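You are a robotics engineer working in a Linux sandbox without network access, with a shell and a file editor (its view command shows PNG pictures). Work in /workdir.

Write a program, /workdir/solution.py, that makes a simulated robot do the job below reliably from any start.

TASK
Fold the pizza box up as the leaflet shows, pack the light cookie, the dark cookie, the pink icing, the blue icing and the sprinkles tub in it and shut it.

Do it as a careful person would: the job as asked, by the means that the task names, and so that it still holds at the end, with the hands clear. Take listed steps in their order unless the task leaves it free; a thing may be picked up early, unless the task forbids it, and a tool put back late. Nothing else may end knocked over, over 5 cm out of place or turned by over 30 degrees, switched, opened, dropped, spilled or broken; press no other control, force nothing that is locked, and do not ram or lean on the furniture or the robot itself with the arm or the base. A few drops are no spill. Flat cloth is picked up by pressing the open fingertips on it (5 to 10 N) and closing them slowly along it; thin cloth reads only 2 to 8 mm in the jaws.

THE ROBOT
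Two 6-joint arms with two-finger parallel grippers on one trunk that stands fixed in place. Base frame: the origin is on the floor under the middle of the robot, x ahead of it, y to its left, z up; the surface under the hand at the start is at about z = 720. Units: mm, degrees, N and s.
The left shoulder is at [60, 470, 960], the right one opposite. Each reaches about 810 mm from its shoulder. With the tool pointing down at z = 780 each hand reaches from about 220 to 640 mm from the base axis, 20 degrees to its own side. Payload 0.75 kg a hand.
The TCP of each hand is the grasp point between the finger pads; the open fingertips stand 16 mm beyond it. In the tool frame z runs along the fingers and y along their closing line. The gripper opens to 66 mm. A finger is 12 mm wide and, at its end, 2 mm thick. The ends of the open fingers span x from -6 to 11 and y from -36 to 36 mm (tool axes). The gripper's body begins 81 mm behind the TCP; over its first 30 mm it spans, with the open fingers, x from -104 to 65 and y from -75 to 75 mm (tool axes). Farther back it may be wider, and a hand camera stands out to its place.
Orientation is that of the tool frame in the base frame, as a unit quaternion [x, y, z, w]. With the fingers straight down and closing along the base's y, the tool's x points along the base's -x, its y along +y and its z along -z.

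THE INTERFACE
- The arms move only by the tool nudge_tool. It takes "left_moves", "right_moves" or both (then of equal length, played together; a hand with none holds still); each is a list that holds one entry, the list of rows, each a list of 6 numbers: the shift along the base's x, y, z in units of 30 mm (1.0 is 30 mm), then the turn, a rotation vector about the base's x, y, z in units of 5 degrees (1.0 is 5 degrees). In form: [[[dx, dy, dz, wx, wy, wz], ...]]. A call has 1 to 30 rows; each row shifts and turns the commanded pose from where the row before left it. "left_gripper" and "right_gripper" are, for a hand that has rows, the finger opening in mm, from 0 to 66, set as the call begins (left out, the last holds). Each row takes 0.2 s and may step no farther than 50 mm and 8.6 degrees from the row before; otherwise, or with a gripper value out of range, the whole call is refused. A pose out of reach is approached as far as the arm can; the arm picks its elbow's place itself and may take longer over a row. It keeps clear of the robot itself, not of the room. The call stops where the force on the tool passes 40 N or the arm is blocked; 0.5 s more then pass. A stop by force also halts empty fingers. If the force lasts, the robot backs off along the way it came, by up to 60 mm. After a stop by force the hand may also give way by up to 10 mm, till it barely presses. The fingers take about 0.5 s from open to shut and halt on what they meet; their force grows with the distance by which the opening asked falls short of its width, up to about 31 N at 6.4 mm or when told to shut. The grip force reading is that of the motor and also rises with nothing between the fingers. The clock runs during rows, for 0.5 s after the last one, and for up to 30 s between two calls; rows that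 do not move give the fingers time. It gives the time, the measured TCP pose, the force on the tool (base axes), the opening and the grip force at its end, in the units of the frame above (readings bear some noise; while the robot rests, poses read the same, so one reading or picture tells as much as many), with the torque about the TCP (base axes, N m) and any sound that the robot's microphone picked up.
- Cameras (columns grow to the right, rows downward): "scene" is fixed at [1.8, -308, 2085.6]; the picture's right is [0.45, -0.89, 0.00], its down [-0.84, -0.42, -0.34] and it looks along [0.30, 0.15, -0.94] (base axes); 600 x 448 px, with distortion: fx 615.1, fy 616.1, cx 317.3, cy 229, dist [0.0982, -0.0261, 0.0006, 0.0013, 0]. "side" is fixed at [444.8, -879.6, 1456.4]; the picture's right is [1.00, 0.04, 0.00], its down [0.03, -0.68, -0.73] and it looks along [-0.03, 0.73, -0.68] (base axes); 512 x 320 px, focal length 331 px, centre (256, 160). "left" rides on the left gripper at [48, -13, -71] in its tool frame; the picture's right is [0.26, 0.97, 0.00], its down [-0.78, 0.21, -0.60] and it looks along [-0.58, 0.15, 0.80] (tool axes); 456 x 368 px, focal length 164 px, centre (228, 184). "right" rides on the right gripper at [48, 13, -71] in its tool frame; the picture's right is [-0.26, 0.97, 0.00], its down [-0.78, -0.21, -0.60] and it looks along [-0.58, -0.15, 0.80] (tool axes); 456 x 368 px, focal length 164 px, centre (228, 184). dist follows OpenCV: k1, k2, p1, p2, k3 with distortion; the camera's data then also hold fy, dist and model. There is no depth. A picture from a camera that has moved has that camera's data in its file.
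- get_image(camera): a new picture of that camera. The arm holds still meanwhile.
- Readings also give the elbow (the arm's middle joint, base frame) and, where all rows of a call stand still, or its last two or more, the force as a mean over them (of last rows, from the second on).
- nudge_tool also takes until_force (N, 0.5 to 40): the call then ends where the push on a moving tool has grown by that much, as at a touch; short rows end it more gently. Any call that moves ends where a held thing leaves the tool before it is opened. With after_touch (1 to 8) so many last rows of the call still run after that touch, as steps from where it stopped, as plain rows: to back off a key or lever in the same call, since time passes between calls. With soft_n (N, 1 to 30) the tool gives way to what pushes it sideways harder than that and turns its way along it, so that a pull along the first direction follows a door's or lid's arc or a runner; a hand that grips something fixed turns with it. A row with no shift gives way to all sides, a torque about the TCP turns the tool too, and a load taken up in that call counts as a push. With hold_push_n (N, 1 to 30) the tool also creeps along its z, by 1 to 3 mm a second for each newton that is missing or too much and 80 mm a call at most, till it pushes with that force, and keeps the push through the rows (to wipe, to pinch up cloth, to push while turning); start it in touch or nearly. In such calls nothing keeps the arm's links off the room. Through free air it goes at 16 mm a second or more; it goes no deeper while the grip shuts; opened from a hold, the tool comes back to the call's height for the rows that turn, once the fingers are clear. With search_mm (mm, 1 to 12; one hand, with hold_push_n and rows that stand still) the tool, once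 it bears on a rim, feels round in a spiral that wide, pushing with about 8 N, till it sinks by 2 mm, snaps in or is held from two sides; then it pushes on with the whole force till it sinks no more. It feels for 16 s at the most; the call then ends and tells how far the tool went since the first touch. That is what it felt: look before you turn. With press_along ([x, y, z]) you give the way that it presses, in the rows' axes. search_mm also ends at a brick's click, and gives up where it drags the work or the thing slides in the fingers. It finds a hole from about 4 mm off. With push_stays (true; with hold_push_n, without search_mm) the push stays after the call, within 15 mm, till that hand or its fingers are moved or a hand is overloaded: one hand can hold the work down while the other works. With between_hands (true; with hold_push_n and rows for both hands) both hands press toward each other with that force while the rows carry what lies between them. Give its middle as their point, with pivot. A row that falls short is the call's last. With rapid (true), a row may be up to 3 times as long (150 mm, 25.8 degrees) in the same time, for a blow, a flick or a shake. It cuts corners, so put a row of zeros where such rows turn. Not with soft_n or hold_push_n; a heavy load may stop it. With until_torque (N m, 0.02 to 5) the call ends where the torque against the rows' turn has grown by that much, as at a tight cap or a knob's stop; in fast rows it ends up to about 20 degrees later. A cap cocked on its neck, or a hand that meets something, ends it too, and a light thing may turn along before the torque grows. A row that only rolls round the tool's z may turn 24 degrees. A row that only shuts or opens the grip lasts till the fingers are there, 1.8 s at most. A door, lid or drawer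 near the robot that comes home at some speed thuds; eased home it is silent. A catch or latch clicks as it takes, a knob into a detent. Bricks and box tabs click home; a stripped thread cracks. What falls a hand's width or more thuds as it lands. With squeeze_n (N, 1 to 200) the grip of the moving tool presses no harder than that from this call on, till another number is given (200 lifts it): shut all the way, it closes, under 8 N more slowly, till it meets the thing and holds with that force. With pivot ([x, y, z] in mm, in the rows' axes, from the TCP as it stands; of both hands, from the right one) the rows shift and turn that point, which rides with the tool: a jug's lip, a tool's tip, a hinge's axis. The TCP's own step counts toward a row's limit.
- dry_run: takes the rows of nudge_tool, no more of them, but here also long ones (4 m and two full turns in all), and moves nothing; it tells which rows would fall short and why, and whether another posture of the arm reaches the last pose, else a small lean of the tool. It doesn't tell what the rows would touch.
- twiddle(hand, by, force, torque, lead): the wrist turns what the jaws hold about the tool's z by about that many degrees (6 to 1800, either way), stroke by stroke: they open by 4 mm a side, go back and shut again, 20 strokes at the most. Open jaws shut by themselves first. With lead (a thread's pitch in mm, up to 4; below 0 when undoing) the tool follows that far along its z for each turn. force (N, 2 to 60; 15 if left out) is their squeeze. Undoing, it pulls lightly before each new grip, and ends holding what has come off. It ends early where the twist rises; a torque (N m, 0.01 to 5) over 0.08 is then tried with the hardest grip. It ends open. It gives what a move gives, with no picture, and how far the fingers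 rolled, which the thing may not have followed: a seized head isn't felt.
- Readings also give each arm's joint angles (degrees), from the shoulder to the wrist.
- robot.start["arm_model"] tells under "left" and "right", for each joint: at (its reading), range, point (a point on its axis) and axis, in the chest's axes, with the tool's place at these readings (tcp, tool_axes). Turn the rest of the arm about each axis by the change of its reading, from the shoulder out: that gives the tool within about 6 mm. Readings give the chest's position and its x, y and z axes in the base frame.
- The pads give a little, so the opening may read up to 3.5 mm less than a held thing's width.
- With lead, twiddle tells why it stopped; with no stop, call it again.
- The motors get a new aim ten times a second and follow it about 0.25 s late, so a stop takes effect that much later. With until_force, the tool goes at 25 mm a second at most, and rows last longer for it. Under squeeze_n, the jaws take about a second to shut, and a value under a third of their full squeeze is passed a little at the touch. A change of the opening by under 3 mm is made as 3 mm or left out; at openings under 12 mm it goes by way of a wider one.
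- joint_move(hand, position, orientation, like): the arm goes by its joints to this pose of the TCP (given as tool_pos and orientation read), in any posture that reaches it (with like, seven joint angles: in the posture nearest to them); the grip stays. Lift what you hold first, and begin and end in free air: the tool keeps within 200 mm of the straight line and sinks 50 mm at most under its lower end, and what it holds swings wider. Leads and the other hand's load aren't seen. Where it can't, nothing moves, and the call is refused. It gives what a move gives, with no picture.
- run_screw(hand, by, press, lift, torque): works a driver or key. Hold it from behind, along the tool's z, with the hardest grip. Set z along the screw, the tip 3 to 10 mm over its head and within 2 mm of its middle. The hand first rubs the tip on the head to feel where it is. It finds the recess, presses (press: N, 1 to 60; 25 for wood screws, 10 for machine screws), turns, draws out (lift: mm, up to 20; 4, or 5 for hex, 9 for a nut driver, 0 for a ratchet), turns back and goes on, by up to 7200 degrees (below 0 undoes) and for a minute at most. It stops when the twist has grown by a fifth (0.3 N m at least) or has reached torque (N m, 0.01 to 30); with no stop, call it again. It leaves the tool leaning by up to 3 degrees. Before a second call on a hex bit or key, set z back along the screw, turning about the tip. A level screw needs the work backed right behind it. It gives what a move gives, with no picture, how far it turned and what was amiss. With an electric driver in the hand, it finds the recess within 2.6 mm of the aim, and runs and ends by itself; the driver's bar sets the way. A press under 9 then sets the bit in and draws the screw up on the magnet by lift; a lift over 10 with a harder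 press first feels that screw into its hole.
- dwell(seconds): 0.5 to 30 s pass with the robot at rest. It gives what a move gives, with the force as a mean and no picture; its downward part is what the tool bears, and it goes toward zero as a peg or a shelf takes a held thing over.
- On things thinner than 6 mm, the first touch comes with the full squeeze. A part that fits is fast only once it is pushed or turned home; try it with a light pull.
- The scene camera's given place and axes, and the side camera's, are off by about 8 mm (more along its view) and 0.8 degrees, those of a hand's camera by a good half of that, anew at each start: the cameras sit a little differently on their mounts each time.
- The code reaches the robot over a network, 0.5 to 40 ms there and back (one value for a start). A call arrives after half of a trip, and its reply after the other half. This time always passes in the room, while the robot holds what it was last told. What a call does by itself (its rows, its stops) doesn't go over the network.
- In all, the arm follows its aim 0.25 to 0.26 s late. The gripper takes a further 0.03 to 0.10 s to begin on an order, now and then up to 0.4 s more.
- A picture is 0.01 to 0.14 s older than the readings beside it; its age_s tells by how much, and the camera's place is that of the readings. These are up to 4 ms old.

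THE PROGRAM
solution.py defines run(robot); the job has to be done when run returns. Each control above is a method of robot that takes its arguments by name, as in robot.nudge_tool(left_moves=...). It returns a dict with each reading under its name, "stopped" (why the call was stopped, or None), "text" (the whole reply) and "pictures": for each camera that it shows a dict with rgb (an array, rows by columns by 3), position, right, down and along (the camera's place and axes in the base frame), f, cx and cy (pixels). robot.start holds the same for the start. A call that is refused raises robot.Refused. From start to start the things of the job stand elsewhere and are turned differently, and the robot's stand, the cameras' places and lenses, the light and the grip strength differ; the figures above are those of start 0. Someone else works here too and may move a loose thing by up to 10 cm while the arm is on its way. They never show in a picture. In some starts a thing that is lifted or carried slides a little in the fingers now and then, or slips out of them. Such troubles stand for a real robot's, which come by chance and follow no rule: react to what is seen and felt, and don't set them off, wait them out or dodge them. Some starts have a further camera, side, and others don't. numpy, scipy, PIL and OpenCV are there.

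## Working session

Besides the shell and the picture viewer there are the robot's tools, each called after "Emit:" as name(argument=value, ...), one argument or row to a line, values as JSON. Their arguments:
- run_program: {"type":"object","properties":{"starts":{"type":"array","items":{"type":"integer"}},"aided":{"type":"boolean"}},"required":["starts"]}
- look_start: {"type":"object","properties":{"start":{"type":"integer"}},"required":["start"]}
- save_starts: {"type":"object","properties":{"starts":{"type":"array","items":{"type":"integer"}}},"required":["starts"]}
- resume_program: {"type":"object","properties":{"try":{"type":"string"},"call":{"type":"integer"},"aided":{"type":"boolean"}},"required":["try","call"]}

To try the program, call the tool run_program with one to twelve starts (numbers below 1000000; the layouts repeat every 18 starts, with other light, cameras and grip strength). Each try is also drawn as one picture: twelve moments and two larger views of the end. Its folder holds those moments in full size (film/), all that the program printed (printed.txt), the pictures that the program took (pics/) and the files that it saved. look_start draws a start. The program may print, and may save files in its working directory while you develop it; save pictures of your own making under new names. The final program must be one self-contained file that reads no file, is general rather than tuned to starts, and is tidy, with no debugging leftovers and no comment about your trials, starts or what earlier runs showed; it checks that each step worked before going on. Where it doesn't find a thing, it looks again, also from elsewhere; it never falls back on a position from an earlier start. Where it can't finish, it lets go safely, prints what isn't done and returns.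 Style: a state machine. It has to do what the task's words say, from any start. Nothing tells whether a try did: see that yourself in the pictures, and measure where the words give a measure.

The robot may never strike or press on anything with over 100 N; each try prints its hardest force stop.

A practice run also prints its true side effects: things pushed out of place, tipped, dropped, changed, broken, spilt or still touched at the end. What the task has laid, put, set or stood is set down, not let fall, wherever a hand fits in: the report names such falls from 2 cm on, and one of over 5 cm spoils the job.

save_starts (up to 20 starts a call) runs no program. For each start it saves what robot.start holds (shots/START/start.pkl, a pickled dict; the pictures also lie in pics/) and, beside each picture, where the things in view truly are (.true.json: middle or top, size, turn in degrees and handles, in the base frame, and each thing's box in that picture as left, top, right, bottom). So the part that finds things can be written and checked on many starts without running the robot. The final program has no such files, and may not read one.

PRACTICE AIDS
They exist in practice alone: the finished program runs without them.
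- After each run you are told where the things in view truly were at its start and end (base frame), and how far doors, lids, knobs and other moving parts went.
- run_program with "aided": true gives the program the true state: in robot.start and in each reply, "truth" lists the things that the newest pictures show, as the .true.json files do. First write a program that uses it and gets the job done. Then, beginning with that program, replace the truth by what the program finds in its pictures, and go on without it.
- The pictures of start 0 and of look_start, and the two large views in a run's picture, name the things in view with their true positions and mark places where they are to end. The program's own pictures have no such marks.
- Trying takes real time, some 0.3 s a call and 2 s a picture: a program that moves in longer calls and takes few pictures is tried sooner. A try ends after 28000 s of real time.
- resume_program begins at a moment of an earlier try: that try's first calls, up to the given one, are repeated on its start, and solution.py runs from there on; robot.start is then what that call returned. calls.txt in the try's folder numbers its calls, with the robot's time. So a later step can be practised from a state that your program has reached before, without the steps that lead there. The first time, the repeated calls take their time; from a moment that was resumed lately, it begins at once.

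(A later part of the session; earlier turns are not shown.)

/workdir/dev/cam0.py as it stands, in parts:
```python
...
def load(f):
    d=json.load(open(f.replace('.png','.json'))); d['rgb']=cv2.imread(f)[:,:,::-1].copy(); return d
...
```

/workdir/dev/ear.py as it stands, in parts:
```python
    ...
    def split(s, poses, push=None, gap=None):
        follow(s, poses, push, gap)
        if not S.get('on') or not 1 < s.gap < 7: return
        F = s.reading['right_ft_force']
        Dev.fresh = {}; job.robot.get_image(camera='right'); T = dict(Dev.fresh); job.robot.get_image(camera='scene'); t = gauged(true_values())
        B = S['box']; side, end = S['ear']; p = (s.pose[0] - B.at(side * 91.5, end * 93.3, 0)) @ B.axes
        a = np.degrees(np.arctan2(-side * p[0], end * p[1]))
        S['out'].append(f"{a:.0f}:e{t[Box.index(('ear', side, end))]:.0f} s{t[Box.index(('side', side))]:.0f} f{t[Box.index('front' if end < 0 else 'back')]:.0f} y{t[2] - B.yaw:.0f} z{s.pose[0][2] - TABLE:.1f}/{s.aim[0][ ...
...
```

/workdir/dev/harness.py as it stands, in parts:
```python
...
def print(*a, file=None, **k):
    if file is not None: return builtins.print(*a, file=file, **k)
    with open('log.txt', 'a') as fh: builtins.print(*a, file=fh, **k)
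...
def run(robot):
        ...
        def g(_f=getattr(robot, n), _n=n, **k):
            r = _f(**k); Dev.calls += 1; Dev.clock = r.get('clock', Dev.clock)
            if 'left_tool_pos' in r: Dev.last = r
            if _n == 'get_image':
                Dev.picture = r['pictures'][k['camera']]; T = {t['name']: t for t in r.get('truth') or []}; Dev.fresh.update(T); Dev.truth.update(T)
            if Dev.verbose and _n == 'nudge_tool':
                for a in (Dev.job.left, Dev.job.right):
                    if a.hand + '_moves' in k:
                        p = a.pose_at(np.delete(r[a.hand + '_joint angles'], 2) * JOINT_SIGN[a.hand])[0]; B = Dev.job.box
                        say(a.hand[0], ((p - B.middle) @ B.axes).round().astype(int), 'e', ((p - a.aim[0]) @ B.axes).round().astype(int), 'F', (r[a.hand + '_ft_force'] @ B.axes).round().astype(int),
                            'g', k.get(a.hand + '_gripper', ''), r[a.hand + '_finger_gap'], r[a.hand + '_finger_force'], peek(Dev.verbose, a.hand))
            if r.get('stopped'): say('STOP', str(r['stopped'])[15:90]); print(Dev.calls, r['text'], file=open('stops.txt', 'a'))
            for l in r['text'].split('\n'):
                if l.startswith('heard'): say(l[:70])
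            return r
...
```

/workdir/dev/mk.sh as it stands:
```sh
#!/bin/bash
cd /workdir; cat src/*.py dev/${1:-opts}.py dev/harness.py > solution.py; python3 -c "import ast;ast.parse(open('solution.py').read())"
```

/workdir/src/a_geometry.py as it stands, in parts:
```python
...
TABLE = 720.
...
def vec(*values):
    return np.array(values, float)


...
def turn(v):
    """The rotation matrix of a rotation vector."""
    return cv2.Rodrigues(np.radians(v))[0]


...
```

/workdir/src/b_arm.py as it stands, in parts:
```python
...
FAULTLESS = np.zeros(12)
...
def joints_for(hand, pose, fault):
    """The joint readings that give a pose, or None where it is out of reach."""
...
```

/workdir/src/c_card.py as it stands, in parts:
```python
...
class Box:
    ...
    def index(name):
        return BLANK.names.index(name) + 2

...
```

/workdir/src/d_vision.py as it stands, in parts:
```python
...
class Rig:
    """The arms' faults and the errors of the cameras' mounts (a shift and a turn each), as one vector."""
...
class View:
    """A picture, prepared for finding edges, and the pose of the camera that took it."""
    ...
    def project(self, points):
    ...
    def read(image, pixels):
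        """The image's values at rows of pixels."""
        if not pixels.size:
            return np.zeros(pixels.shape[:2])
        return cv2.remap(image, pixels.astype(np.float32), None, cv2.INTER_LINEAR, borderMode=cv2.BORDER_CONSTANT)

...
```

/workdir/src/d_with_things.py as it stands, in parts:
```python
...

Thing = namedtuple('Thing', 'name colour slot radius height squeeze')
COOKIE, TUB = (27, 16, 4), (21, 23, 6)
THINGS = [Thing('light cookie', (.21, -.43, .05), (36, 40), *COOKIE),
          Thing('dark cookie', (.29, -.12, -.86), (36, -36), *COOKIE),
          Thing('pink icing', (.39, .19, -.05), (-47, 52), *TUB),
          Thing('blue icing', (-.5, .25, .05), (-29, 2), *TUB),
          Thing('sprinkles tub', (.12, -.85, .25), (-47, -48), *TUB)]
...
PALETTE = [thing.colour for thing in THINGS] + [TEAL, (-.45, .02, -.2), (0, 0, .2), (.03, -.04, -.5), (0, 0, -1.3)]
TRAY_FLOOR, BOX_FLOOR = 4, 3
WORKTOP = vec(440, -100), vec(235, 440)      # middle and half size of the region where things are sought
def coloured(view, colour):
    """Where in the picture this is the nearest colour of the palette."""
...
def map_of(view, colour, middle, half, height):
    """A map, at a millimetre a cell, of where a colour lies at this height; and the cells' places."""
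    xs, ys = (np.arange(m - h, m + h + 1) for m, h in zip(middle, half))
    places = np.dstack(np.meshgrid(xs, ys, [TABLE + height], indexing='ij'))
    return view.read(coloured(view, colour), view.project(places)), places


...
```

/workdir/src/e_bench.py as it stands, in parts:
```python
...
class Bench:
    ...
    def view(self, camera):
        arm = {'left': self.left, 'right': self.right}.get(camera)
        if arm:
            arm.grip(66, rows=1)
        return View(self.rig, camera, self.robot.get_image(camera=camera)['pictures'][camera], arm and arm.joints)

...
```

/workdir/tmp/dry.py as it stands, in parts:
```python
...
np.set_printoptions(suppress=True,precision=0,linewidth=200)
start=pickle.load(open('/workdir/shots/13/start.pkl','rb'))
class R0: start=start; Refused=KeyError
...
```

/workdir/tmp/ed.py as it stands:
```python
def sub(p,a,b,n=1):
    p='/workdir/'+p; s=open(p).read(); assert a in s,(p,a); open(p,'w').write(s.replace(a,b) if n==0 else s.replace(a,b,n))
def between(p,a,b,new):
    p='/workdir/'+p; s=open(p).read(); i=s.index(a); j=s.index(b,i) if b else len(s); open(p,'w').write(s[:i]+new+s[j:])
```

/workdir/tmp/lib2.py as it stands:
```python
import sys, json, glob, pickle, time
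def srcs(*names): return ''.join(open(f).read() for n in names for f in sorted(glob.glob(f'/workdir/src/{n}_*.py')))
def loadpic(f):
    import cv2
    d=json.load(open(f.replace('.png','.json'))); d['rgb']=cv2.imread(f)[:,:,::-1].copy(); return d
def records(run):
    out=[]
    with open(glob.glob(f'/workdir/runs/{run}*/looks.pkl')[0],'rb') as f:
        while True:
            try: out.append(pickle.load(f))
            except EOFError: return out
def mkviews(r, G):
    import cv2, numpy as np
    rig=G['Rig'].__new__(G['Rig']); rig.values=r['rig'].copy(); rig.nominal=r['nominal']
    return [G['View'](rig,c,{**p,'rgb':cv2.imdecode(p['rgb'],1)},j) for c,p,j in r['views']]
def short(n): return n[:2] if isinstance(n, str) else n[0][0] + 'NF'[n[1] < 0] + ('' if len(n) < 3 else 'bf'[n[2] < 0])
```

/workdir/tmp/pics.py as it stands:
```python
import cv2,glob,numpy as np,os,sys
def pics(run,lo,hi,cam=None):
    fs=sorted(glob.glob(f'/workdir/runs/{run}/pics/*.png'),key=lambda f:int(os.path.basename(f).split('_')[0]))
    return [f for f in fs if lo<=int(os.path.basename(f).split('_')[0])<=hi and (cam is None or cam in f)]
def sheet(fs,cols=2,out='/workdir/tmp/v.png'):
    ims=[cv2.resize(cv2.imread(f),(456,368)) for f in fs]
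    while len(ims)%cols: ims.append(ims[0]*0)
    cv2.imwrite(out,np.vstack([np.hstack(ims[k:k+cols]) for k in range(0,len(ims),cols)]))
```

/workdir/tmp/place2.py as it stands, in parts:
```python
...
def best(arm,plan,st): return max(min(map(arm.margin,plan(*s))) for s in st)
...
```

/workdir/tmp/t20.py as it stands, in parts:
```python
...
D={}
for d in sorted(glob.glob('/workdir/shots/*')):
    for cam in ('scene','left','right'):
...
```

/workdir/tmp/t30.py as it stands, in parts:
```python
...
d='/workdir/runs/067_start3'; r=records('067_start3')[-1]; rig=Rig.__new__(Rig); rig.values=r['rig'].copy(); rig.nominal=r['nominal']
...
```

Emit:
save_starts(
  starts=[5020,5021,5022,5023,5024,5025,5026,5027,5028,5029,5030,5031,5032,5033,5034,5035,5036,5037,5038,5039],
)

```text
shots/5020: start.pkl, pics/000_scene.true.json, pics/000_right.true.json, pics/000_left.true.json, pics/000_side.true.json
shots/5021: start.pkl, pics/000_scene.true.json, pics/000_right.true.json, pics/000_left.true.json, pics/000_side.true.json
shots/5022: start.pkl, pics/000_scene.true.json, pics/000_right.true.json, pics/000_left.true.json, pics/000_side.true.json
shots/5023: start.pkl, pics/000_scene.true.json, pics/000_right.true.json, pics/000_left.true.json, pics/000_side.true.json
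shots/5024: start.pkl, pics/000_scene.true.json, pics/000_right.true.json, pics/000_left.true.json, pics/000_side.true.json
shots/5025: start.pkl, pics/000_scene.true.json, pics/000_right.true.json, pics/000_left.true.json, pics/000_side.true.json
shots/5026: start.pkl, pics/000_scene.true.json, pics/000_right.true.json, pics/000_left.true.json, pics/000_side.true.json
shots/5027: start.pkl, pics/000_scene.true.json, pics/000_right.true.json, pics/000_left.true.json, pics/000_side.true.json
shots/5028: start.pkl, pics/000_scene.true.json, pics/000_right.true.json, pics/000_left.true.json, pics/000_side.true.json
shots/5029: start.pkl, pics/000_scene.true.json, pics/000_right.true.json, pics/000_left.true.json, pics/000_side.true.json
shots/5030: start.pkl, pics/000_scene.true.json, pics/000_right.true.json, pics/000_left.true.json, pics/000_side.true.json
shots/5031: start.pkl, pics/000_scene.true.json, pics/000_right.true.json, pics/000_left.true.json, pics/000_side.true.json
shots/5032: start.pkl, pics/000_scene.true.json, pics/000_right.true.json, pics/000_left.true.json, pics/000_side.true.json
shots/5033: start.pkl, pics/000_scene.true.json, pics/000_right.true.json, pics/000_left.true.json, pics/000_side.true.json
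shots/5034: start.pkl, pics/000_scene.true.json, pics/000_right.true.json, pics/000_left.true.json, pics/000_side.true.json
shots/5035: start.pkl, pics/000_scene.true.json, pics/000_right.true.json, pics/000_left.true.json, pics/000_side.true.json
shots/5036: start.pkl, pics/000_scene.true.json, pics/000_right.true.json, pics/000_left.true.json, pics/000_side.true.json
shots/5037: start.pkl, pics/000_scene.true.json, pics/000_right.true.json, pics/000_left.true.json, pics/000_side.true.json
shots/5038: start.pkl, pics/000_scene.true.json, pics/000_right.true.json, pics/000_left.true.json, pics/000_side.true.json
shots/5039: start.pkl, pics/000_scene.true.json, pics/000_right.true.json, pics/000_left.true.json, pics/000_side.true.json
```

Emit:
save_starts(
  starts=[5040,5041,5042,5043,5044,5045,5046,5047,5048,5049,5050,5051,5052,5053,5054,5055,5056,5057,5058,5059],
)

```text
shots/5040: start.pkl, pics/000_scene.true.json, pics/000_right.true.json, pics/000_left.true.json, pics/000_side.true.json
shots/5041: start.pkl, pics/000_scene.true.json, pics/000_right.true.json, pics/000_left.true.json, pics/000_side.true.json
shots/5042: start.pkl, pics/000_scene.true.json, pics/000_right.true.json, pics/000_left.true.json, pics/000_side.true.json
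shots/5043: start.pkl, pics/000_scene.true.json, pics/000_right.true.json, pics/000_left.true.json, pics/000_side.true.json
shots/5044: start.pkl, pics/000_scene.true.json, pics/000_right.true.json, pics/000_left.true.json, pics/000_side.true.json
shots/5045: start.pkl, pics/000_scene.true.json, pics/000_right.true.json, pics/000_left.true.json, pics/000_side.true.json
shots/5046: start.pkl, pics/000_scene.true.json, pics/000_right.true.json, pics/000_left.true.json, pics/000_side.true.json
shots/5047: start.pkl, pics/000_scene.true.json, pics/000_right.true.json, pics/000_left.true.json, pics/000_side.true.json
shots/5048: start.pkl, pics/000_scene.true.json, pics/000_right.true.json, pics/000_left.true.json, pics/000_side.true.json
shots/5049: start.pkl, pics/000_scene.true.json, pics/000_right.true.json, pics/000_left.true.json, pics/000_side.true.json
shots/5050: start.pkl, pics/000_scene.true.json, pics/000_right.true.json, pics/000_left.true.json, pics/000_side.true.json
shots/5051: start.pkl, pics/000_scene.true.json, pics/000_right.true.json, pics/000_left.true.json, pics/000_side.true.json
shots/5052: start.pkl, pics/000_scene.true.json, pics/000_right.true.json, pics/000_left.true.json, pics/000_side.true.json
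shots/5053: start.pkl, pics/000_scene.true.json, pics/000_right.true.json, pics/000_left.true.json, pics/000_side.true.json
shots/5054: start.pkl, pics/000_scene.true.json, pics/000_right.true.json, pics/000_left.true.json, pics/000_side.true.json
shots/5055: start.pkl, pics/000_scene.true.json, pics/000_right.true.json, pics/000_left.true.json, pics/000_side.true.json
shots/5056: start.pkl, pics/000_scene.true.json, pics/000_right.true.json, pics/000_left.true.json, pics/000_side.true.json
shots/5057: start.pkl, pics/000_scene.true.json, pics/000_right.true.json, pics/000_left.true.json, pics/000_side.true.json
shots/5058: start.pkl, pics/000_scene.true.json, pics/000_right.true.json, pics/000_left.true.json, pics/000_side.true.json
shots/5059: start.pkl, pics/000_scene.true.json, pics/000_right.true.json, pics/000_left.true.json, pics/000_side.true.json
```

```bash
cd /workdir; cat runs/077_start17/pics/820_left.json | cut -c1-900; ls shots/5000 shots/5000/pics; python3 -c "
import json;d=json.load(open('shots/5000/pics/000_scene.true.json'));print(d[1] if isinstance(d,list) else d)" | cut -c1-600
```

```text
{"position": [449.0, 157.2, 850.3], "right": [0.3228, 0.9462, -0.0235], "down": [0.5967, -0.1842, 0.781], "along": [0.7346, -0.2661, -0.624], "f": 164.5, "cx": 228.0, "cy": 184.0, "age_s": 0.024}
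shots/5000:
pics
start.pkl

shots/5000/pics:
000_left.json
000_left.png
000_left.true.json
000_right.json
000_right.png
000_right.true.json
000_scene.json
000_scene.png
000_scene.true.json
000_side.json
000_side.png
000_side.true.json
{'time_s': 0.0, 'things': [{'name': 'pizza box', 'centre': [443.0, -316.0, 721.0], 'size': [183.0, 193.0, 3.0], 'yaw': -171.0, 'tilt': 0, 'foot_top_z': [720.0, 723.0], 'box': [303, 152, 384, 249]}, {'name': 'light cookie', 'centre': [367.0, 118.0, 732.0], 'size': [54.0, 54.0, 16.0], 'yaw': -105.0, 'tilt': 0, 'foot_top_z': [724.0, 740.0], 'box': [208, 299, 230, 321]}, {'name': 'pizza box inside', 'top': [443.0, -317.0, 723.0], 'size': [156.0, 156.0], 'yaw': -171.0}, {'name': 'dark cookie', 'centre': [360.0, 41.0, 732.0], 'size': [54.0, 54.0, 16.0], 'yaw': -85.0, 'tilt': 0, 'foot_top_z': [724.0,
```

```bash
cd /workdir/tmp && cat > t40.py <<'EOF'
from lib2 import *
exec(srcs(*'abcd'))
np.set_printoptions(suppress=True,precision=2,linewidth=200)
rows=[]
for D in sorted(glob.glob('/workdir/shots/*')):
    st=pickle.load(open(D+'/start.pkl','rb'))
    for cam in ('scene','left','right'):
        T={t['name']:t for t in json.load(open(f'{D}/pics/000_{cam}.true.json'))['things']}
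        im=st['pictures'][cam]['rgb'].astype(float)
        red, green, blue = np.moveaxis(np.log(im + 12.), 2, 0)
        seen = np.dstack([red - green, blue - green, green])
        grey = (np.hypot(red - green, blue - green) < .25) & (green > np.median(green))
        g=np.median(seen[grey],0)
        for th in THINGS:
            if th.name in T:
                l,t,r,b=T[th.name]['box']; w,h=r-l,b-t
                if min(w,h)<14 or l<2 or t<2 or r>im.shape[1]-3 or b>im.shape[0]-3: continue
                sl=np.s_[int(t+.3*h):int(t+.7*h)+1,int(l+.3*w):int(l+.7*w)+1]
                rows.append((D.split('/')[-1],cam,th.name,np.median(seen[sl].reshape(-1,3),0)-g,np.median(im[sl].reshape(-1,3),0),g))
pickle.dump(rows,open('cols.pkl','wb'))
P=np.array(PALETTE)
for th in THINGS:
    for cam in ('scene','left','right'):
        R=[r for r in rows if r[1]==cam and r[2]==th.name]
        if not R: continue
        c=np.array([r[3] for r in R]); m=(((c[:,None]-P)*(1,1.3,.25))**2).sum(2); k=THINGS.index(th)
        marg=np.sqrt(np.delete(m,k,1).min(1))-np.sqrt(m[:,k])
        print(th.name,cam,len(R),'lo',np.percentile(c,3,0),'med',np.median(c,0),'hi',np.percentile(c,97,0),'margins',np.sort(marg)[:5],[ (R[i][0],R[i][4].astype(int).tolist()) for i in np.argsort(marg)[:2]])
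EOF
python3 t40.py
```

```text
Traceback (most recent call last):
  File "/workdir/tmp/t40.py", line 16, in <module>
    l,t,r,b=T[th.name]['box']; w,h=r-l,b-t
            ~~~~~~~~~~^^^^^^^
KeyError: 'box'
```

```bash
cd /workdir/tmp && sed -i "s/if th.name in T:/if 'box' in T.get(th.name,{}):/" t40.py && python3 t40.py
```

```text
light cookie scene 76 lo [ 0.18 -0.44 -0.07] med [ 0.21 -0.43  0.07] hi [ 0.22 -0.4   0.19] margins [0.36 0.38 0.39 0.41 0.42] [('5027', [233, 190, 112]), ('5014', [247, 215, 135])]
light cookie left 68 lo [ 0.09 -0.44 -0.07] med [ 0.2  -0.42  0.09] hi [ 0.21 -0.39  0.19] margins [0.23 0.33 0.38 0.39 0.4 ] [('17', [255, 255, 159]), ('5046', [255, 232, 142])]
light cookie right 25 lo [ 0.07 -0.44 -0.09] med [ 0.2  -0.42  0.04] hi [ 0.22 -0.39  0.14] margins [0.23 0.36 0.38 0.39 0.4 ] [('1', [255, 255, 165]), ('13', [255, 236, 148])]
dark cookie scene 75 lo [ 0.28 -0.13 -0.98] med [ 0.29 -0.12 -0.86] hi [ 0.31 -0.11 -0.72] margins [0.26 0.26 0.26 0.26 0.26] [('5025', [106, 72, 56]), ('15', [87, 62, 51])]
dark cookie left 63 lo [ 0.28 -0.13 -0.94] med [ 0.29 -0.12 -0.84] hi [ 0.31 -0.11 -0.69] margins [0.24 0.25 0.25 0.25 0.26] [('5028', [95, 71, 60]), ('5010', [112, 81, 65])]
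dark cookie right 43 lo [ 0.29 -0.13 -1.06] med [ 0.3  -0.12 -0.89] hi [ 0.31 -0.11 -0.73] margins [0.26 0.26 0.26 0.27 0.27] [('5012', [73, 52, 43]), ('5034', [84, 58, 46])]
pink icing scene 74 lo [ 0.3   0.17 -0.15] med [ 0.39  0.18 -0.06] hi [0.44 0.2  0.04] margins [-0.35  0.26  0.26  0.3   0.32] [('5014', [66, 64, 63]), ('5022', [248, 187, 211])]
pink icing left 77 lo [ 0.23  0.17 -0.13] med [ 0.38  0.19 -0.03] hi [0.43 0.2  0.09] margins [-0.12  0.02  0.11  0.16  0.19] [('17', [255, 233, 253]), ('5028', [88, 65, 72])]
pink icing right 43 lo [ 0.24  0.17 -0.26] med [ 0.4   0.19 -0.09] hi [0.45 0.21 0.  ] margins [0.17 0.19 0.22 0.25 0.27] [('13', [254, 203, 236]), ('5005', [254, 197, 224])]
blue icing scene 69 lo [-0.53  0.23 -0.07] med [-0.5   0.24  0.04] hi [-0.47  0.26  0.12] margins [-0.23  0.21  0.23  0.24  0.24] [('5007', [56, 54, 57]), ('5014', [116, 205, 241])]
blue icing left 77 lo [-0.55  0.15 -0.02] med [-0.5   0.25  0.08] hi [-0.4   0.26  0.18] margins [-0.05 -0.05 -0.    0.05  0.12] [('17', [142, 243, 255]), ('5006', [134, 235, 254])]
blue icing right 61 lo [-0.57  0.21 -0.16] med [-0.53  0.26 -0.02] hi [-0.49  0.27  0.13] margins [-0.04  0.13  0.23  0.24  0.25] [('13', [131, 233, 254]), ('5005', [128, 222, 251])]
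sprinkles tub scene 72 lo [ 0.04 -1.18  0.09] med [ 0.13 -0.9   0.26] hi [ 0.19 -0.75  0.31] margins [0.18 0.22 0.3  0.32 0.35] [('5042', [249, 230, 101]), ('5009', [253, 243, 107])]
sprinkles tub left 73 lo [-0.01 -1.16  0.09] med [ 0.09 -0.73  0.28] hi [ 0.18 -0.56  0.35] margins [-0.28 -0.18 -0.14 -0.13 -0.12] [('5042', [255, 255, 142]), ('5', [255, 250, 131])]
sprinkles tub right 42 lo [ 0.04 -1.25  0.05] med [ 0.14 -1.03  0.15] hi [ 0.18 -0.71  0.29] margins [-0.21  0.19  0.25  0.27  0.33] [('5023', [252, 241, 110]), ('5054', [234, 219, 97])]
```

```bash
cd /workdir/tmp && python3 - <<'EOF'
from ed import *
between('src/d_with_things.py','def coloured(view, colour):','def map_of','''def coloured(view, colour):
    """Where in the picture this colour, plain or washed out by a highlight, is the nearest of the palette."""
    red, green, blue = np.moveaxis(np.log(view.rgb + 12.), 2, 0)
    seen = np.dstack([red - green, blue - green, green])
    grey = (np.hypot(red - green, blue - green) < .25) & (green > np.median(green))
    seen -= np.median(seen[grey], 0) if grey.any() else 0

    def miss(entries):
        return np.min([(((seen - entry) * (1, 1.3, .25)) ** 2).sum(2) for entry in entries], 0)

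    washed = vec(*colour) * (WASH, WASH, 1) + (0, 0, .15)
    return (miss([colour, washed]) < np.minimum(miss(set(PALETTE) - {colour}), .4)).astype(np.float32)


''')
EOF
cat > t41.py <<'EOF'
from lib2 import *
from pics import *
exec(srcs(*'abcd'))
np.set_printoptions(suppress=True,precision=2,linewidth=200)
def scored(view, thing, middle, half, floor=TRAY_FLOOR):
    shown, places = map_of(view, thing.colour, middle, np.add(half, 40), floor + .8 * thing.height)
    distance = np.hypot(*np.mgrid[-40:41, -40:41]) - (thing.radius - 2)
    disc, ring = np.clip(.5 - distance / 6, 0, 1), (distance > 5) & (distance < 12)
    score = cv2.filter2D(shown, -1, disc / disc.sum() - ring / ring.sum())[40:-40, 40:-40]
    P=places[40:-40, 40:-40]; best = P.reshape(-1, 3)[score.argmax()]
    far=np.linalg.norm(P-best,axis=2)>45
    return best[:2], score.max(), score[far].max() if far.any() else 0
def handviews():
    out=[]
    for D in sorted(glob.glob('/workdir/runs/067*')+glob.glob('/workdir/runs/077*')):
        run=D.split('/')[-1]; R=records(run+'/../'+run) if 0 else None
        R=[]
        with open(D+'/looks.pkl','rb') as f:
            while True:
                try: R.append(pickle.load(f))
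                except EOFError: break
        mine,true=R[0]['got'][:3],R[0]['raw'][:3]
        calls=[l.split() for l in open(D+'/calls.txt')]; gi=[int(c[0]) for c in calls if c[-1]=='get_image']
        fs=[f for f in pics(run,1,9999)]
        if len(fs)!=len(gi): print(run,len(fs),len(gi)); continue
        at=dict(zip(gi,fs)); L=open(D+'/log.txt').read().split('\n')
        for l in L:
            if ' transfer ' not in l: continue
            c=int(l.split('#')[1].split()[0]); hand=l.split()[2]; th=[t for t in THINGS if t.name in l][0]
            r=[r for r in R if r['kind']=='things' and r['calls']<=c][-1]
            if th.name not in r['things']: continue
            p=np.array(r['things'][th.name]['centre']); p[:2]=mine[:2]+turn((mine[2]-true[2])*Z)[:2,:2]@(p[:2]-true[:2])
            rig=Rig.__new__(Rig); rig.values=r['rig'].copy(); rig.nominal=r['nominal']
            ks=[k for k in gi if k>c][1:5]
            for k in ks:
                if hand not in at[k]: break
                pic=loadpic(at[k]); Rc=np.c_[pic['right'],pic['down'],pic['along']]; e,Rn=rig.nominal[hand]
                tool=Rotation.from_matrix(Rc@Rn.T).as_matrix(); q=joints_for(hand,(np.array(pic['position'])-tool@e,tool),FAULTLESS)
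                out.append((run,k,th.name,p,rig,hand,pic,q))
    return out
if __name__=='__main__':
    H=handviews(); print(len(H))
    for WASH in (1,.7,.6,.5):
        res={}
        for run,k,name,p,rig,hand,pic,q in H:
            th=[t for t in THINGS if t.name==name][0]
            b,s,_=scored(View(rig,hand,pic,q),th,p[:2].round(),(30,30),round(p[2]-th.height/2-TABLE))
            res.setdefault(name,[]).append((s,np.linalg.norm(b-p[:2]),run[1:],k))
        print('WASH',WASH)
        for n,v in res.items():
            v.sort(); e=np.array([x[1] for x in v]); print('  ',n,len(v),'scores',np.array([x[0] for x in v[:4]]),v[0][2:],'med',round(v[len(v)//2][0],2),'err med/90/max',np.percentile(e,(50,90,100)))
EOF
python3 t41.py
```

```text
202
WASH 1
   light cookie 41 scores [0.   0.   0.07 0.91] ('67_start3', 697) med 0.96 err med/90/max [ 2.29  5.22 42.64]
   dark cookie 31 scores [0.92 0.93 0.93 0.93] ('67_start8', 693) med 0.94 err med/90/max [1.7  3.34 3.39]
   pink icing 33 scores [0.48 0.85 0.87 0.87] ('77_start17', 703) med 0.91 err med/90/max [ 8.66 10.3  12.12]
   blue icing 42 scores [0.34 0.45 0.48 0.87] ('77_start17', 742) med 0.91 err med/90/max [5.47 7.64 8.84]
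   sprinkles tub 55 scores [0.03 0.04 0.04 0.04] ('77_start17', 1038) med 0.71 err med/90/max [ 6.47 10.45 11.84]
WASH 0.7
   light cookie 41 scores [0.   0.   0.08 0.89] ('67_start3', 697) med 0.96 err med/90/max [ 1.97  5.22 42.64]
   dark cookie 31 scores [0.93 0.94 0.94 0.94] ('67_start8', 693) med 0.95 err med/90/max [1.7  3.34 3.39]
   pink icing 33 scores [0.84 0.85 0.87 0.87] ('77_start17', 703) med 0.91 err med/90/max [ 8.66 10.4  12.12]
   blue icing 42 scores [0.73 0.77 0.82 0.87] ('77_start17', 762) med 0.91 err med/90/max [5.69 7.77 9.81]
   sprinkles tub 55 scores [0.19 0.45 0.46 0.47] ('77_start17', 1038) med 0.81 err med/90/max [ 4.51  9.68 10.66]
WASH 0.6
   light cookie 41 scores [0.   0.   0.08 0.89] ('67_start3', 697) med 0.96 err med/90/max [ 1.97  5.22 42.64]
   dark cookie 31 scores [0.93 0.94 0.94 0.94] ('67_start8', 693) med 0.95 err med/90/max [1.7  3.34 3.39]
   pink icing 33 scores [0.85 0.85 0.87 0.88] ('77_start17', 703) med 0.91 err med/90/max [ 8.66 10.4  12.12]
   blue icing 42 scores [0.62 0.64 0.65 0.84] ('77_start17', 742) med 0.91 err med/90/max [5.47 8.07 9.81]
   sprinkles tub 55 scores [0.47 0.49 0.49 0.49] ('67_start4', 778) med 0.85 err med/90/max [ 3.02  9.78 10.93]
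WASH 0.5
   light cookie 41 scores [0.   0.   0.08 0.89] ('67_start3', 697) med 0.97 err med/90/max [ 1.97  5.22 42.64]
   dark cookie 31 scores [0.93 0.94 0.94 0.94] ('67_start8', 693) med 0.95 err med/90/max [1.7  3.34 3.39]
   pink icing 33 scores [0.85 0.86 0.87 0.87] ('67_start4', 689) med 0.91 err med/90/max [ 8.66 10.4  12.12]
   blue icing 42 scores [0.45 0.56 0.57 0.81] ('77_start17', 742) med 0.9 err med/90/max [5.72 8.08 9.81]
   sprinkles tub 55 scores [0.47 0.49 0.49 0.49] ('67_start4', 778) med 0.86 err med/90/max [ 3.05  9.78 10.93]
```

```bash
cd /workdir && cat runs/067*/log.txt runs/077*/log.txt | grep -E " transfer |took tilt" | awk '/transfer/{n=$4} /took/{ if ($5<60) printf "%s t%s %s; ", substr(n,1,2), $3, substr($0, index($0,"off")+4, index($0," z")-index($0,"off")-4)}' | tr ';' '\n' | sed 's/^ //; s/  */ /g' | sort | tr '\n' ';' ; cd tmp; cat > t42.py <<'EOF'
exec(open('t41.py').read().split("if __name__")[0])
WASH=.6
H=handviews(); ims=[]
for run,k,name,p,rig,hand,pic,q in H:
    th=[t for t in THINGS if t.name==name][0]; v=View(rig,hand,pic,q)
    b,s,_=scored(v,th,p[:2].round(),(30,30),round(p[2]-th.height/2-TABLE))
    if 'cookie' not in name and (s<.66 or np.linalg.norm(b-p[:2])>10.3) and len(ims)<60 and not ('17' in run and k>830):
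        m=coloured(v,th.colour); u=v.project(p).astype(int); im=v.rgb[:,:,::-1].copy(); im2=im.copy(); im2[m>0]=(0,0,255)
        for I in (im,im2):
            cv2.circle(I,tuple(v.project(vec(*b,p[2]+7)).astype(int)),2,(0,0,0),-1); cv2.circle(I,tuple(v.project(p+7*Z).astype(int)),2,(0,160,0),-1)
        cut=lambda I:cv2.getRectSubPix(I,(130,130),tuple(map(float,u)))
        t=np.hstack([cut(im),cut(im2)]); cv2.putText(t,f'{run[1:]} {k} {s:.2f}',(2,12),0,.4,(255,255,255),1); ims.append(t)
ims=ims[::max(1,len(ims)//16)][:16]
while len(ims)%4: ims.append(ims[0]*0)
cv2.imwrite('v.png',np.vstack([np.hstack(ims[k:k+4]) for k in range(0,len(ims),4)]))
EOF
python3 t42.py
```

```text
bl t14 [ 0.7 -2.5];bl t14 [-1.9 0.6];bl t26 [-0.1 0.5];bl t26 [-1.2 -1.8];bl t26 [-1.6 4.4];bl t26 [-2.7 8.6];bl t26 [-2.9 1.8];bl t26 [-3.3 1.6];bl t26 [-3.8 2.7];bl t26 [-3.8 5.2];bl t26 [-5.7 6.5];bl t26 [0. 6.5];bl t26 [0.6 0.6];bl t35 [ 1.2 -2.9];bl t35 [-3.5 2.5];da t0 [ 0.5 -0.3];da t0 [ 0.6 -2.3];da t0 [ 0.9 -0.2];da t0 [-0. 3.2];da t0 [1.4 3.2];da t0 [1.9 2.4];da t0 [1.9 3.5];da t0 [2.4 4.4];da t14 [ 0. -0.9];da t14 [0.9 0.1];da t14 [1.2 0.9];da t14 [1.4 3.4];da t14 [1.7 3.6];da t14 [2.3 1.6];da t14 [3.8 3.7];da t26 [2.7 2.3];da t26 [4.5 3. ];li t0 [ 0. -1.8];li t0 [ 2.1 -0.6];li t0 [1.4 0.5];li t0 [4. 2.6];li t14 [3.2 1.3];li t26 [ 1.7 -4.9];li t26 [-0.3 4.5];li t26 [-0.6 2.7];li t26 [-2.3 5.3];li t26 [-4.3 5.2];li t26 [0.5 7.1];li t26 [1.1 2.7];li t26 [2. 1.2];li t26 [3. 0.5];li t26 [3.2 3.4];li t26 [3.9 0.3];li t26 [5. 4.2];li t26 [7.8 4.5];li t35 [ 5.5 -0.5];li t35 [0.3 2.1];li t35 [4.1 4.1];pi t0 [-0.3 -5.3];pi t0 [-2.2 1.1];pi t0 [3. 2.8];pi t14 [ 0.6 -1.2];pi t26 [-3.5 -2.8];pi t35 [-0. 1.7];pi t35 [-2.9 7.7];pi t35 [-3.2 -0.5];pi t35 [-3.5 6.9];pi t35 [-3.7 -0. ];pi t35 [-3.8 -0.8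];pi t35 [-4.5 -0.4];pi t35 [-5.2 5.1];pi t35 [-5.6 7.7];pi t35 [-6.8 4.3];pi t35 [-7.3 4.7];pi t35 [-8.7 5.9];sp t0 [ 1.1 -4.8];sp t0 [2.7 0.5];sp t14 [ 5.1 -0.3];sp t14 [-1.1 0.2];sp t14 [-1.2 3.9];sp t14 [-2. -4.3];sp t14 [-2.4 7.3];sp t14 [0.2 3.2];sp t14 [6.3 0. ];sp t26 [-1.4 -2.8];sp t26 [-2.6 -3.4];sp t35 [-0.9 1.2];sp t35 [-1.8 2.6];sp t35 [-2.6 -1.4];sp t35 [-4.6 -1. ];sp t35 [-5.3 -0.8];
```

View /workdir/tmp/v.png

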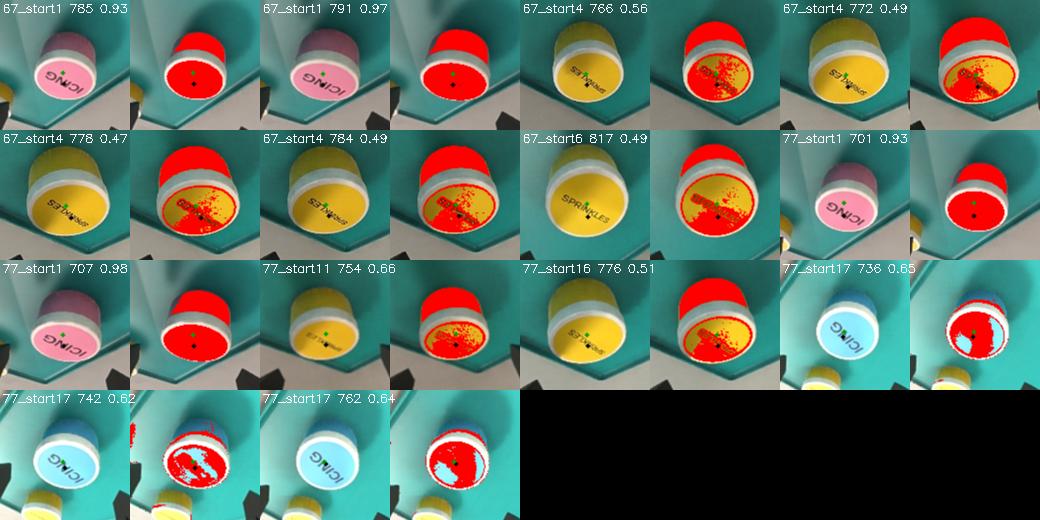

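```bash
cd /workdir/tmp && python3 - <<'EOF'
from ed import *
sub('src/d_with_things.py','''    washed = vec(*colour) * (WASH, WASH, 1) + (0, 0, .15)
    return (miss([colour, washed]) <''','''    shades = [vec(*colour) * (depth, depth, 1) + (0, 0, .4 * (1 - depth)) for depth in DEPTHS]
    return (miss(shades) <''')
sub('src/d_with_things.py','this colour, plain or washed out by a highlight, is','this colour, from washed out to deep, is')
sub('src/d_with_things.py',"'name colour slot radius height squeeze')\nCOOKIE, TUB = (27, 16, 4), (21, 23, 6)","'name colour slot radius height seen_at squeeze')\nCOOKIE, TUB = (27, 16, 13, 4), (21, 23, 22, 6)")
sub('src/d_with_things.py',"floor + .8 * thing.height","floor + thing.seen_at")
sub('tmp/t41.py',"floor + .8 * thing.height","floor + thing.seen_at")
EOF
cat > t43.py <<'EOF'
exec(open('t41.py').read().split("if __name__")[0])
H=[h for h in handviews() if not (h[0]=='067_start3' and h[1]>690 and 'light' in h[2])]
S=[]
for D in sorted(glob.glob('/workdir/shots/*')):
    st=pickle.load(open(D+'/start.pkl','rb')); T={t['name']:t for t in json.load(open(f'{D}/pics/000_scene.true.json'))['things']}
    S.append((D.split('/')[-1],View(Rig(st),'scene',st['pictures']['scene']),T))
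A=[]
for D in sorted(glob.glob('/workdir/runs/067*')+glob.glob('/workdir/runs/077*')):
    R=[]
    with open(D+'/looks.pkl','rb') as f:
        while True:
            try: R.append(pickle.load(f))
            except EOFError: break
    mine,true=R[0]['got'][:3],R[0]['raw'][:3]
    for r in [r for r in R if r['kind']=='things'][:7]:
        T={}
        for th in THINGS:
            if th.name in r['things']:
                p=np.array(r['things'][th.name]['centre']); p[:2]=mine[:2]+turn((mine[2]-true[2])*Z)[:2,:2]@(p[:2]-true[:2]); T[th.name]={'centre':p}
        A.append((D.split('/')[-1][1:]+'#'+str(r['calls']),mkviews(r,globals())[0],T))
for DEPTHS in eval(sys.argv[1]):
    res={}
    for run,k,name,p,rig,hand,pic,q in H:
        th=[t for t in THINGS if t.name==name][0]
        b,s,_=scored(View(rig,hand,pic,q),th,p[:2].round(),(30,30),round(p[2]-th.height/2-TABLE))
        res.setdefault(name,[]).append((s,np.linalg.norm(b-p[:2]),run[1:],k))
    print('DEPTHS',DEPTHS)
    for n,v in res.items():
        v.sort(); e=np.array([x[1] for x in v]); print('  hand',n[:5],'scores',np.array([x[0] for x in v[:4]]),v[0][2:],'err med/90/max',np.percentile(e,(50,90,100)))
    for lab,SS in (('start',S),('work',A)):
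      for th in THINGS:
        v=[]
        for n,view,T in SS:
            if th.name not in T: continue
            b,s,s2=scored(view,th,*WORKTOP); v.append((s,np.linalg.norm(b-T[th.name]['centre'][:2]),s2,n))
        v.sort(); e=np.array([x[1] for x in v]); f=sorted(v,key=lambda x:-x[2])
        print('  ',lab,th.name[:5],len(v),'scores',np.array([x[0] for x in v[:4]]),v[0][3],'err',np.percentile(e,(50,90,100)),'false',np.array([x[2] for x in f[:3]]),f[0][3])
EOF
timeout 570 python3 t43.py "[(1,),(.6,.8,1,1.5)]"
```

```text
DEPTHS (1,)
  hand light scores [0.92 0.92 0.93 0.93] ('67_start4', 631) err med/90/max [2.29 4.95 6.  ]
  hand dark  scores [0.92 0.93 0.93 0.93] ('67_start8', 693) err med/90/max [1.7  3.34 3.39]
  hand pink  scores [0.45 0.8  0.8  0.8 ] ('77_start17', 703) err med/90/max [ 4.24  6.68 10.66]
  hand blue  scores [0.32 0.43 0.46 0.81] ('77_start17', 742) err med/90/max [1.69 4.11 5.52]
  hand sprin scores [0.03 0.03 0.04 0.04] ('77_start17', 1038) err med/90/max [ 4.36 11.94 12.8 ]
   start light 78 scores [0.16 0.43 0.45 0.65] 5016 err [ 15.87  25.85 170.95] false [0.48 0.41 0.32] 5034
   start dark  78 scores [0.26 0.28 0.62 0.72] 5021 err [ 16.62  29.43 682.31] false [0.67 0.67 0.64] 7
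   start pink  78 scores [0.11 0.18 0.2  0.4 ] 5011 err [14.73 26.08 40.5 ] false [0. 0. 0.] 5057
   start blue  78 scores [0.   0.   0.   0.01] 5011 err [ 15.73  28.65 749.33] false [0.03 0.   0.  ] 5039
   start sprin 78 scores [0.07 0.11 0.33 0.42] 5040 err [17.1  26.17 41.11] false [0.02 0.02 0.02] 5059
   work light 118 scores [0.91 0.91 0.91 0.91] 77_start15#563 err [1.47 2.11 3.49] false [0.28 0.28 0.28] 67_start8#785
   work dark  118 scores [0.82 0.82 0.82 0.82] 77_start5#577 err [1.17 2.11 2.98] false [0.68 0.68 0.68] 67_start7#609
   work pink  118 scores [0.84 0.84 0.84 0.84] 67_start1#779 err [1.52 2.74 3.74] false [0. 0. 0.] 77_start5#728
   work blue  118 scores [0.8  0.81 0.81 0.82] 77_start16#664 err [1.37 2.46 3.56] false [0. 0. 0.] 67_start3#794
   work sprin 118 scores [0.65 0.65 0.65 0.65] 77_start16#718 err [1.98 3.09 3.6 ] false [0.03 0.03 0.03] 67_start1#779
DEPTHS (0.6, 0.8, 1, 1.5)
  hand light scores [0.9  0.9  0.94 0.94] ('67_start6', 631) err med/90/max [2.01 4.28 6.18]
  hand dark  scores [0.93 0.94 0.94 0.94] ('67_start8', 693) err med/90/max [1.7  3.35 3.53]
  hand pink  scores [0.78 0.82 0.82 0.83] ('77_start17', 703) err med/90/max [4.42 5.94 7.68]
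  hand blue  scores [0.67 0.72 0.73 0.78] ('77_start17', 762) err med/90/max [3.07 5.92 7.16]
  hand sprin scores [0.56 0.76 0.77 0.78] ('77_start17', 1038) err med/90/max [3.72 4.47 6.48]
   start light 78 scores [0.29 0.47 0.5  0.71] 5016 err [ 16.08  25.61 170.95] false [0.56 0.54 0.49] 5034
   start dark  78 scores [0.29 0.32 0.63 0.77] 5023 err [ 16.62  27.63 682.31] false [0.69 0.69 0.67] 5017
   start pink  78 scores [0.15 0.21 0.27 0.47] 5011 err [14.88 26.01 40.5 ] false [0. 0. 0.] 9
   start blue  78 scores [0.04 0.04 0.05 0.2 ] 5011 err [ 15.84  28.1  136.62] false [0.07 0.07 0.06] 5035
   start sprin 78 scores [0.25 0.3  0.56 0.59] 5040 err [16.7  26.59 42.38] false [0.05 0.05 0.04] 5059
   work light 118 scores [0.95 0.95 0.96 0.96] 67_start9#653 err [1.09 2.   3.49] false [0.43 0.42 0.42] 77_start16#625
   work dark  118 scores [0.86 0.86 0.87 0.87] 77_start5#650 err [1.15 2.11 2.98] false [0.67 0.67 0.67] 67_start7#817
   work pink  118 scores [0.87 0.88 0.88 0.89] 77_start13#585 err [1.52 2.63 3.29] false [0. 0. 0.] 77_start12#620
   work blue  118 scores [0.88 0.89 0.89 0.89] 67_start3#744 err [1.12 2.17 3.15] false [0.08 0.08 0.08] 77_start2#615
   work sprin 118 scores [0.74 0.74 0.74 0.75] 77_start13#585 err [1.87 5.1  6.64] false [0.05 0.05 0.05] 77_start16#718
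```

```bash
cd /workdir/tmp && sed -i 's|disc / disc.sum() - ring / ring.sum()|disc / disc.sum() - 2 * ring / ring.sum()|' t41.py && timeout 570 python3 t43.py "[(.6,.8,1,1.5)]" | grep -v "   start [pbs]"
```

```text
DEPTHS (0.6, 0.8, 1, 1.5)
  hand light scores [0.81 0.81 0.92 0.92] ('67_start6', 631) err med/90/max [2.01 4.28 6.18]
  hand dark  scores [0.93 0.94 0.94 0.94] ('67_start8', 693) err med/90/max [1.7  3.35 3.53]
  hand pink  scores [0.76 0.77 0.78 0.79] ('77_start17', 703) err med/90/max [6.22 7.45 9.07]
  hand blue  scores [0.64 0.67 0.68 0.68] ('77_start17', 762) err med/90/max [5.48 7.6  8.08]
  hand sprin scores [0.56 0.74 0.74 0.74] ('77_start17', 1038) err med/90/max [4.23 6.56 7.45]
   start light 78 scores [0.29 0.47 0.5  0.71] 5016 err [ 16.08  25.61 170.95] false [0.56 0.54 0.49] 5034
   start dark  78 scores [0.04 0.32 0.36 0.77] 5023 err [ 16.62  27.63 669.59] false [0.61 0.47 0.44] 5058
   work light 118 scores [0.95 0.95 0.96 0.96] 67_start9#653 err [1.09 2.   3.49] false [0.43 0.42 0.42] 77_start16#625
   work dark  118 scores [0.86 0.86 0.87 0.87] 77_start5#650 err [1.15 2.11 2.98] false [0.44 0.44 0.44] 67_start7#817
   work pink  118 scores [0.84 0.84 0.85 0.87] 77_start13#585 err [1.52 2.63 3.29] false [0. 0. 0.] 77_start13#689
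   work blue  118 scores [0.81 0.81 0.81 0.82] 67_start3#638 err [1.13 2.1  3.15] false [0.08 0.08 0.08] 77_start2#615
   work sprin 118 scores [0.69 0.69 0.7  0.7 ] 77_start13#585 err [1.97 7.2  8.39] false [0.05 0.05 0.03] 77_start13#585
```

```bash
cd /workdir/tmp && sed -i 's|disc / disc.sum() - 2 \* ring / ring.sum()|disc / disc.sum() - ring / ring.sum()|' t41.py && python3 - <<'EOF'
from ed import *
sub('src/d_with_things.py','in DEPTHS]','in (.6, .8, 1, 1.5)]')
sub('src/d_with_things.py','(21, 23, 22, 6)','(21, 23, 24, 6)')
EOF
timeout 570 python3 t43.py "[0]" | grep -vE "start |light|dark"; cd ..; for s in 2 12 14; do tail -n 2 runs/077_start$s/steps.txt | tr '\n' ' '; echo; done
cat > dev/pk.py <<'EOF'


USE_TRUTH, EXTRA, STOP_AT = False, False, 'lid'
LOUD = 'move_box transfer'.split()
VERBOSE = {'transfer': True}
def MAIN(job):
    job.run()
EOF
dev/mk.sh pk
```

```text
DEPTHS 0
  hand pink  scores [0.74 0.78 0.78 0.79] ('77_start17', 703) err med/90/max [2.79 4.49 5.48]
  hand blue  scores [0.67 0.7  0.71 0.73] ('77_start17', 762) err med/90/max [3.2  4.92 6.17]
  hand sprin scores [0.54 0.72 0.72 0.73] ('77_start17', 1038) err med/90/max [3.35 4.93 7.73]
   work pink  118 scores [0.87 0.87 0.88 0.89] 77_start13#585 err [1.39 2.24 3.5 ] false [0. 0. 0.] 67_start9#715
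   work blue  118 scores [0.89 0.89 0.89 0.89] 67_start3#744 err [1.15 2.22 3.48] false [0.08 0.08 0.08] 77_start2#615
   work sprin 118 scores [0.73 0.74 0.74 0.75] 77_start13#585 err [1.55 3.71 5.29] false [0.05 0.05 0.04] 77_start16#718
603 1028.5 packing 612 1044.1 packing 
608 995.9 packing 617 1011.6 packing 
723 1180.4 packing 752 1223.2 packing 
```

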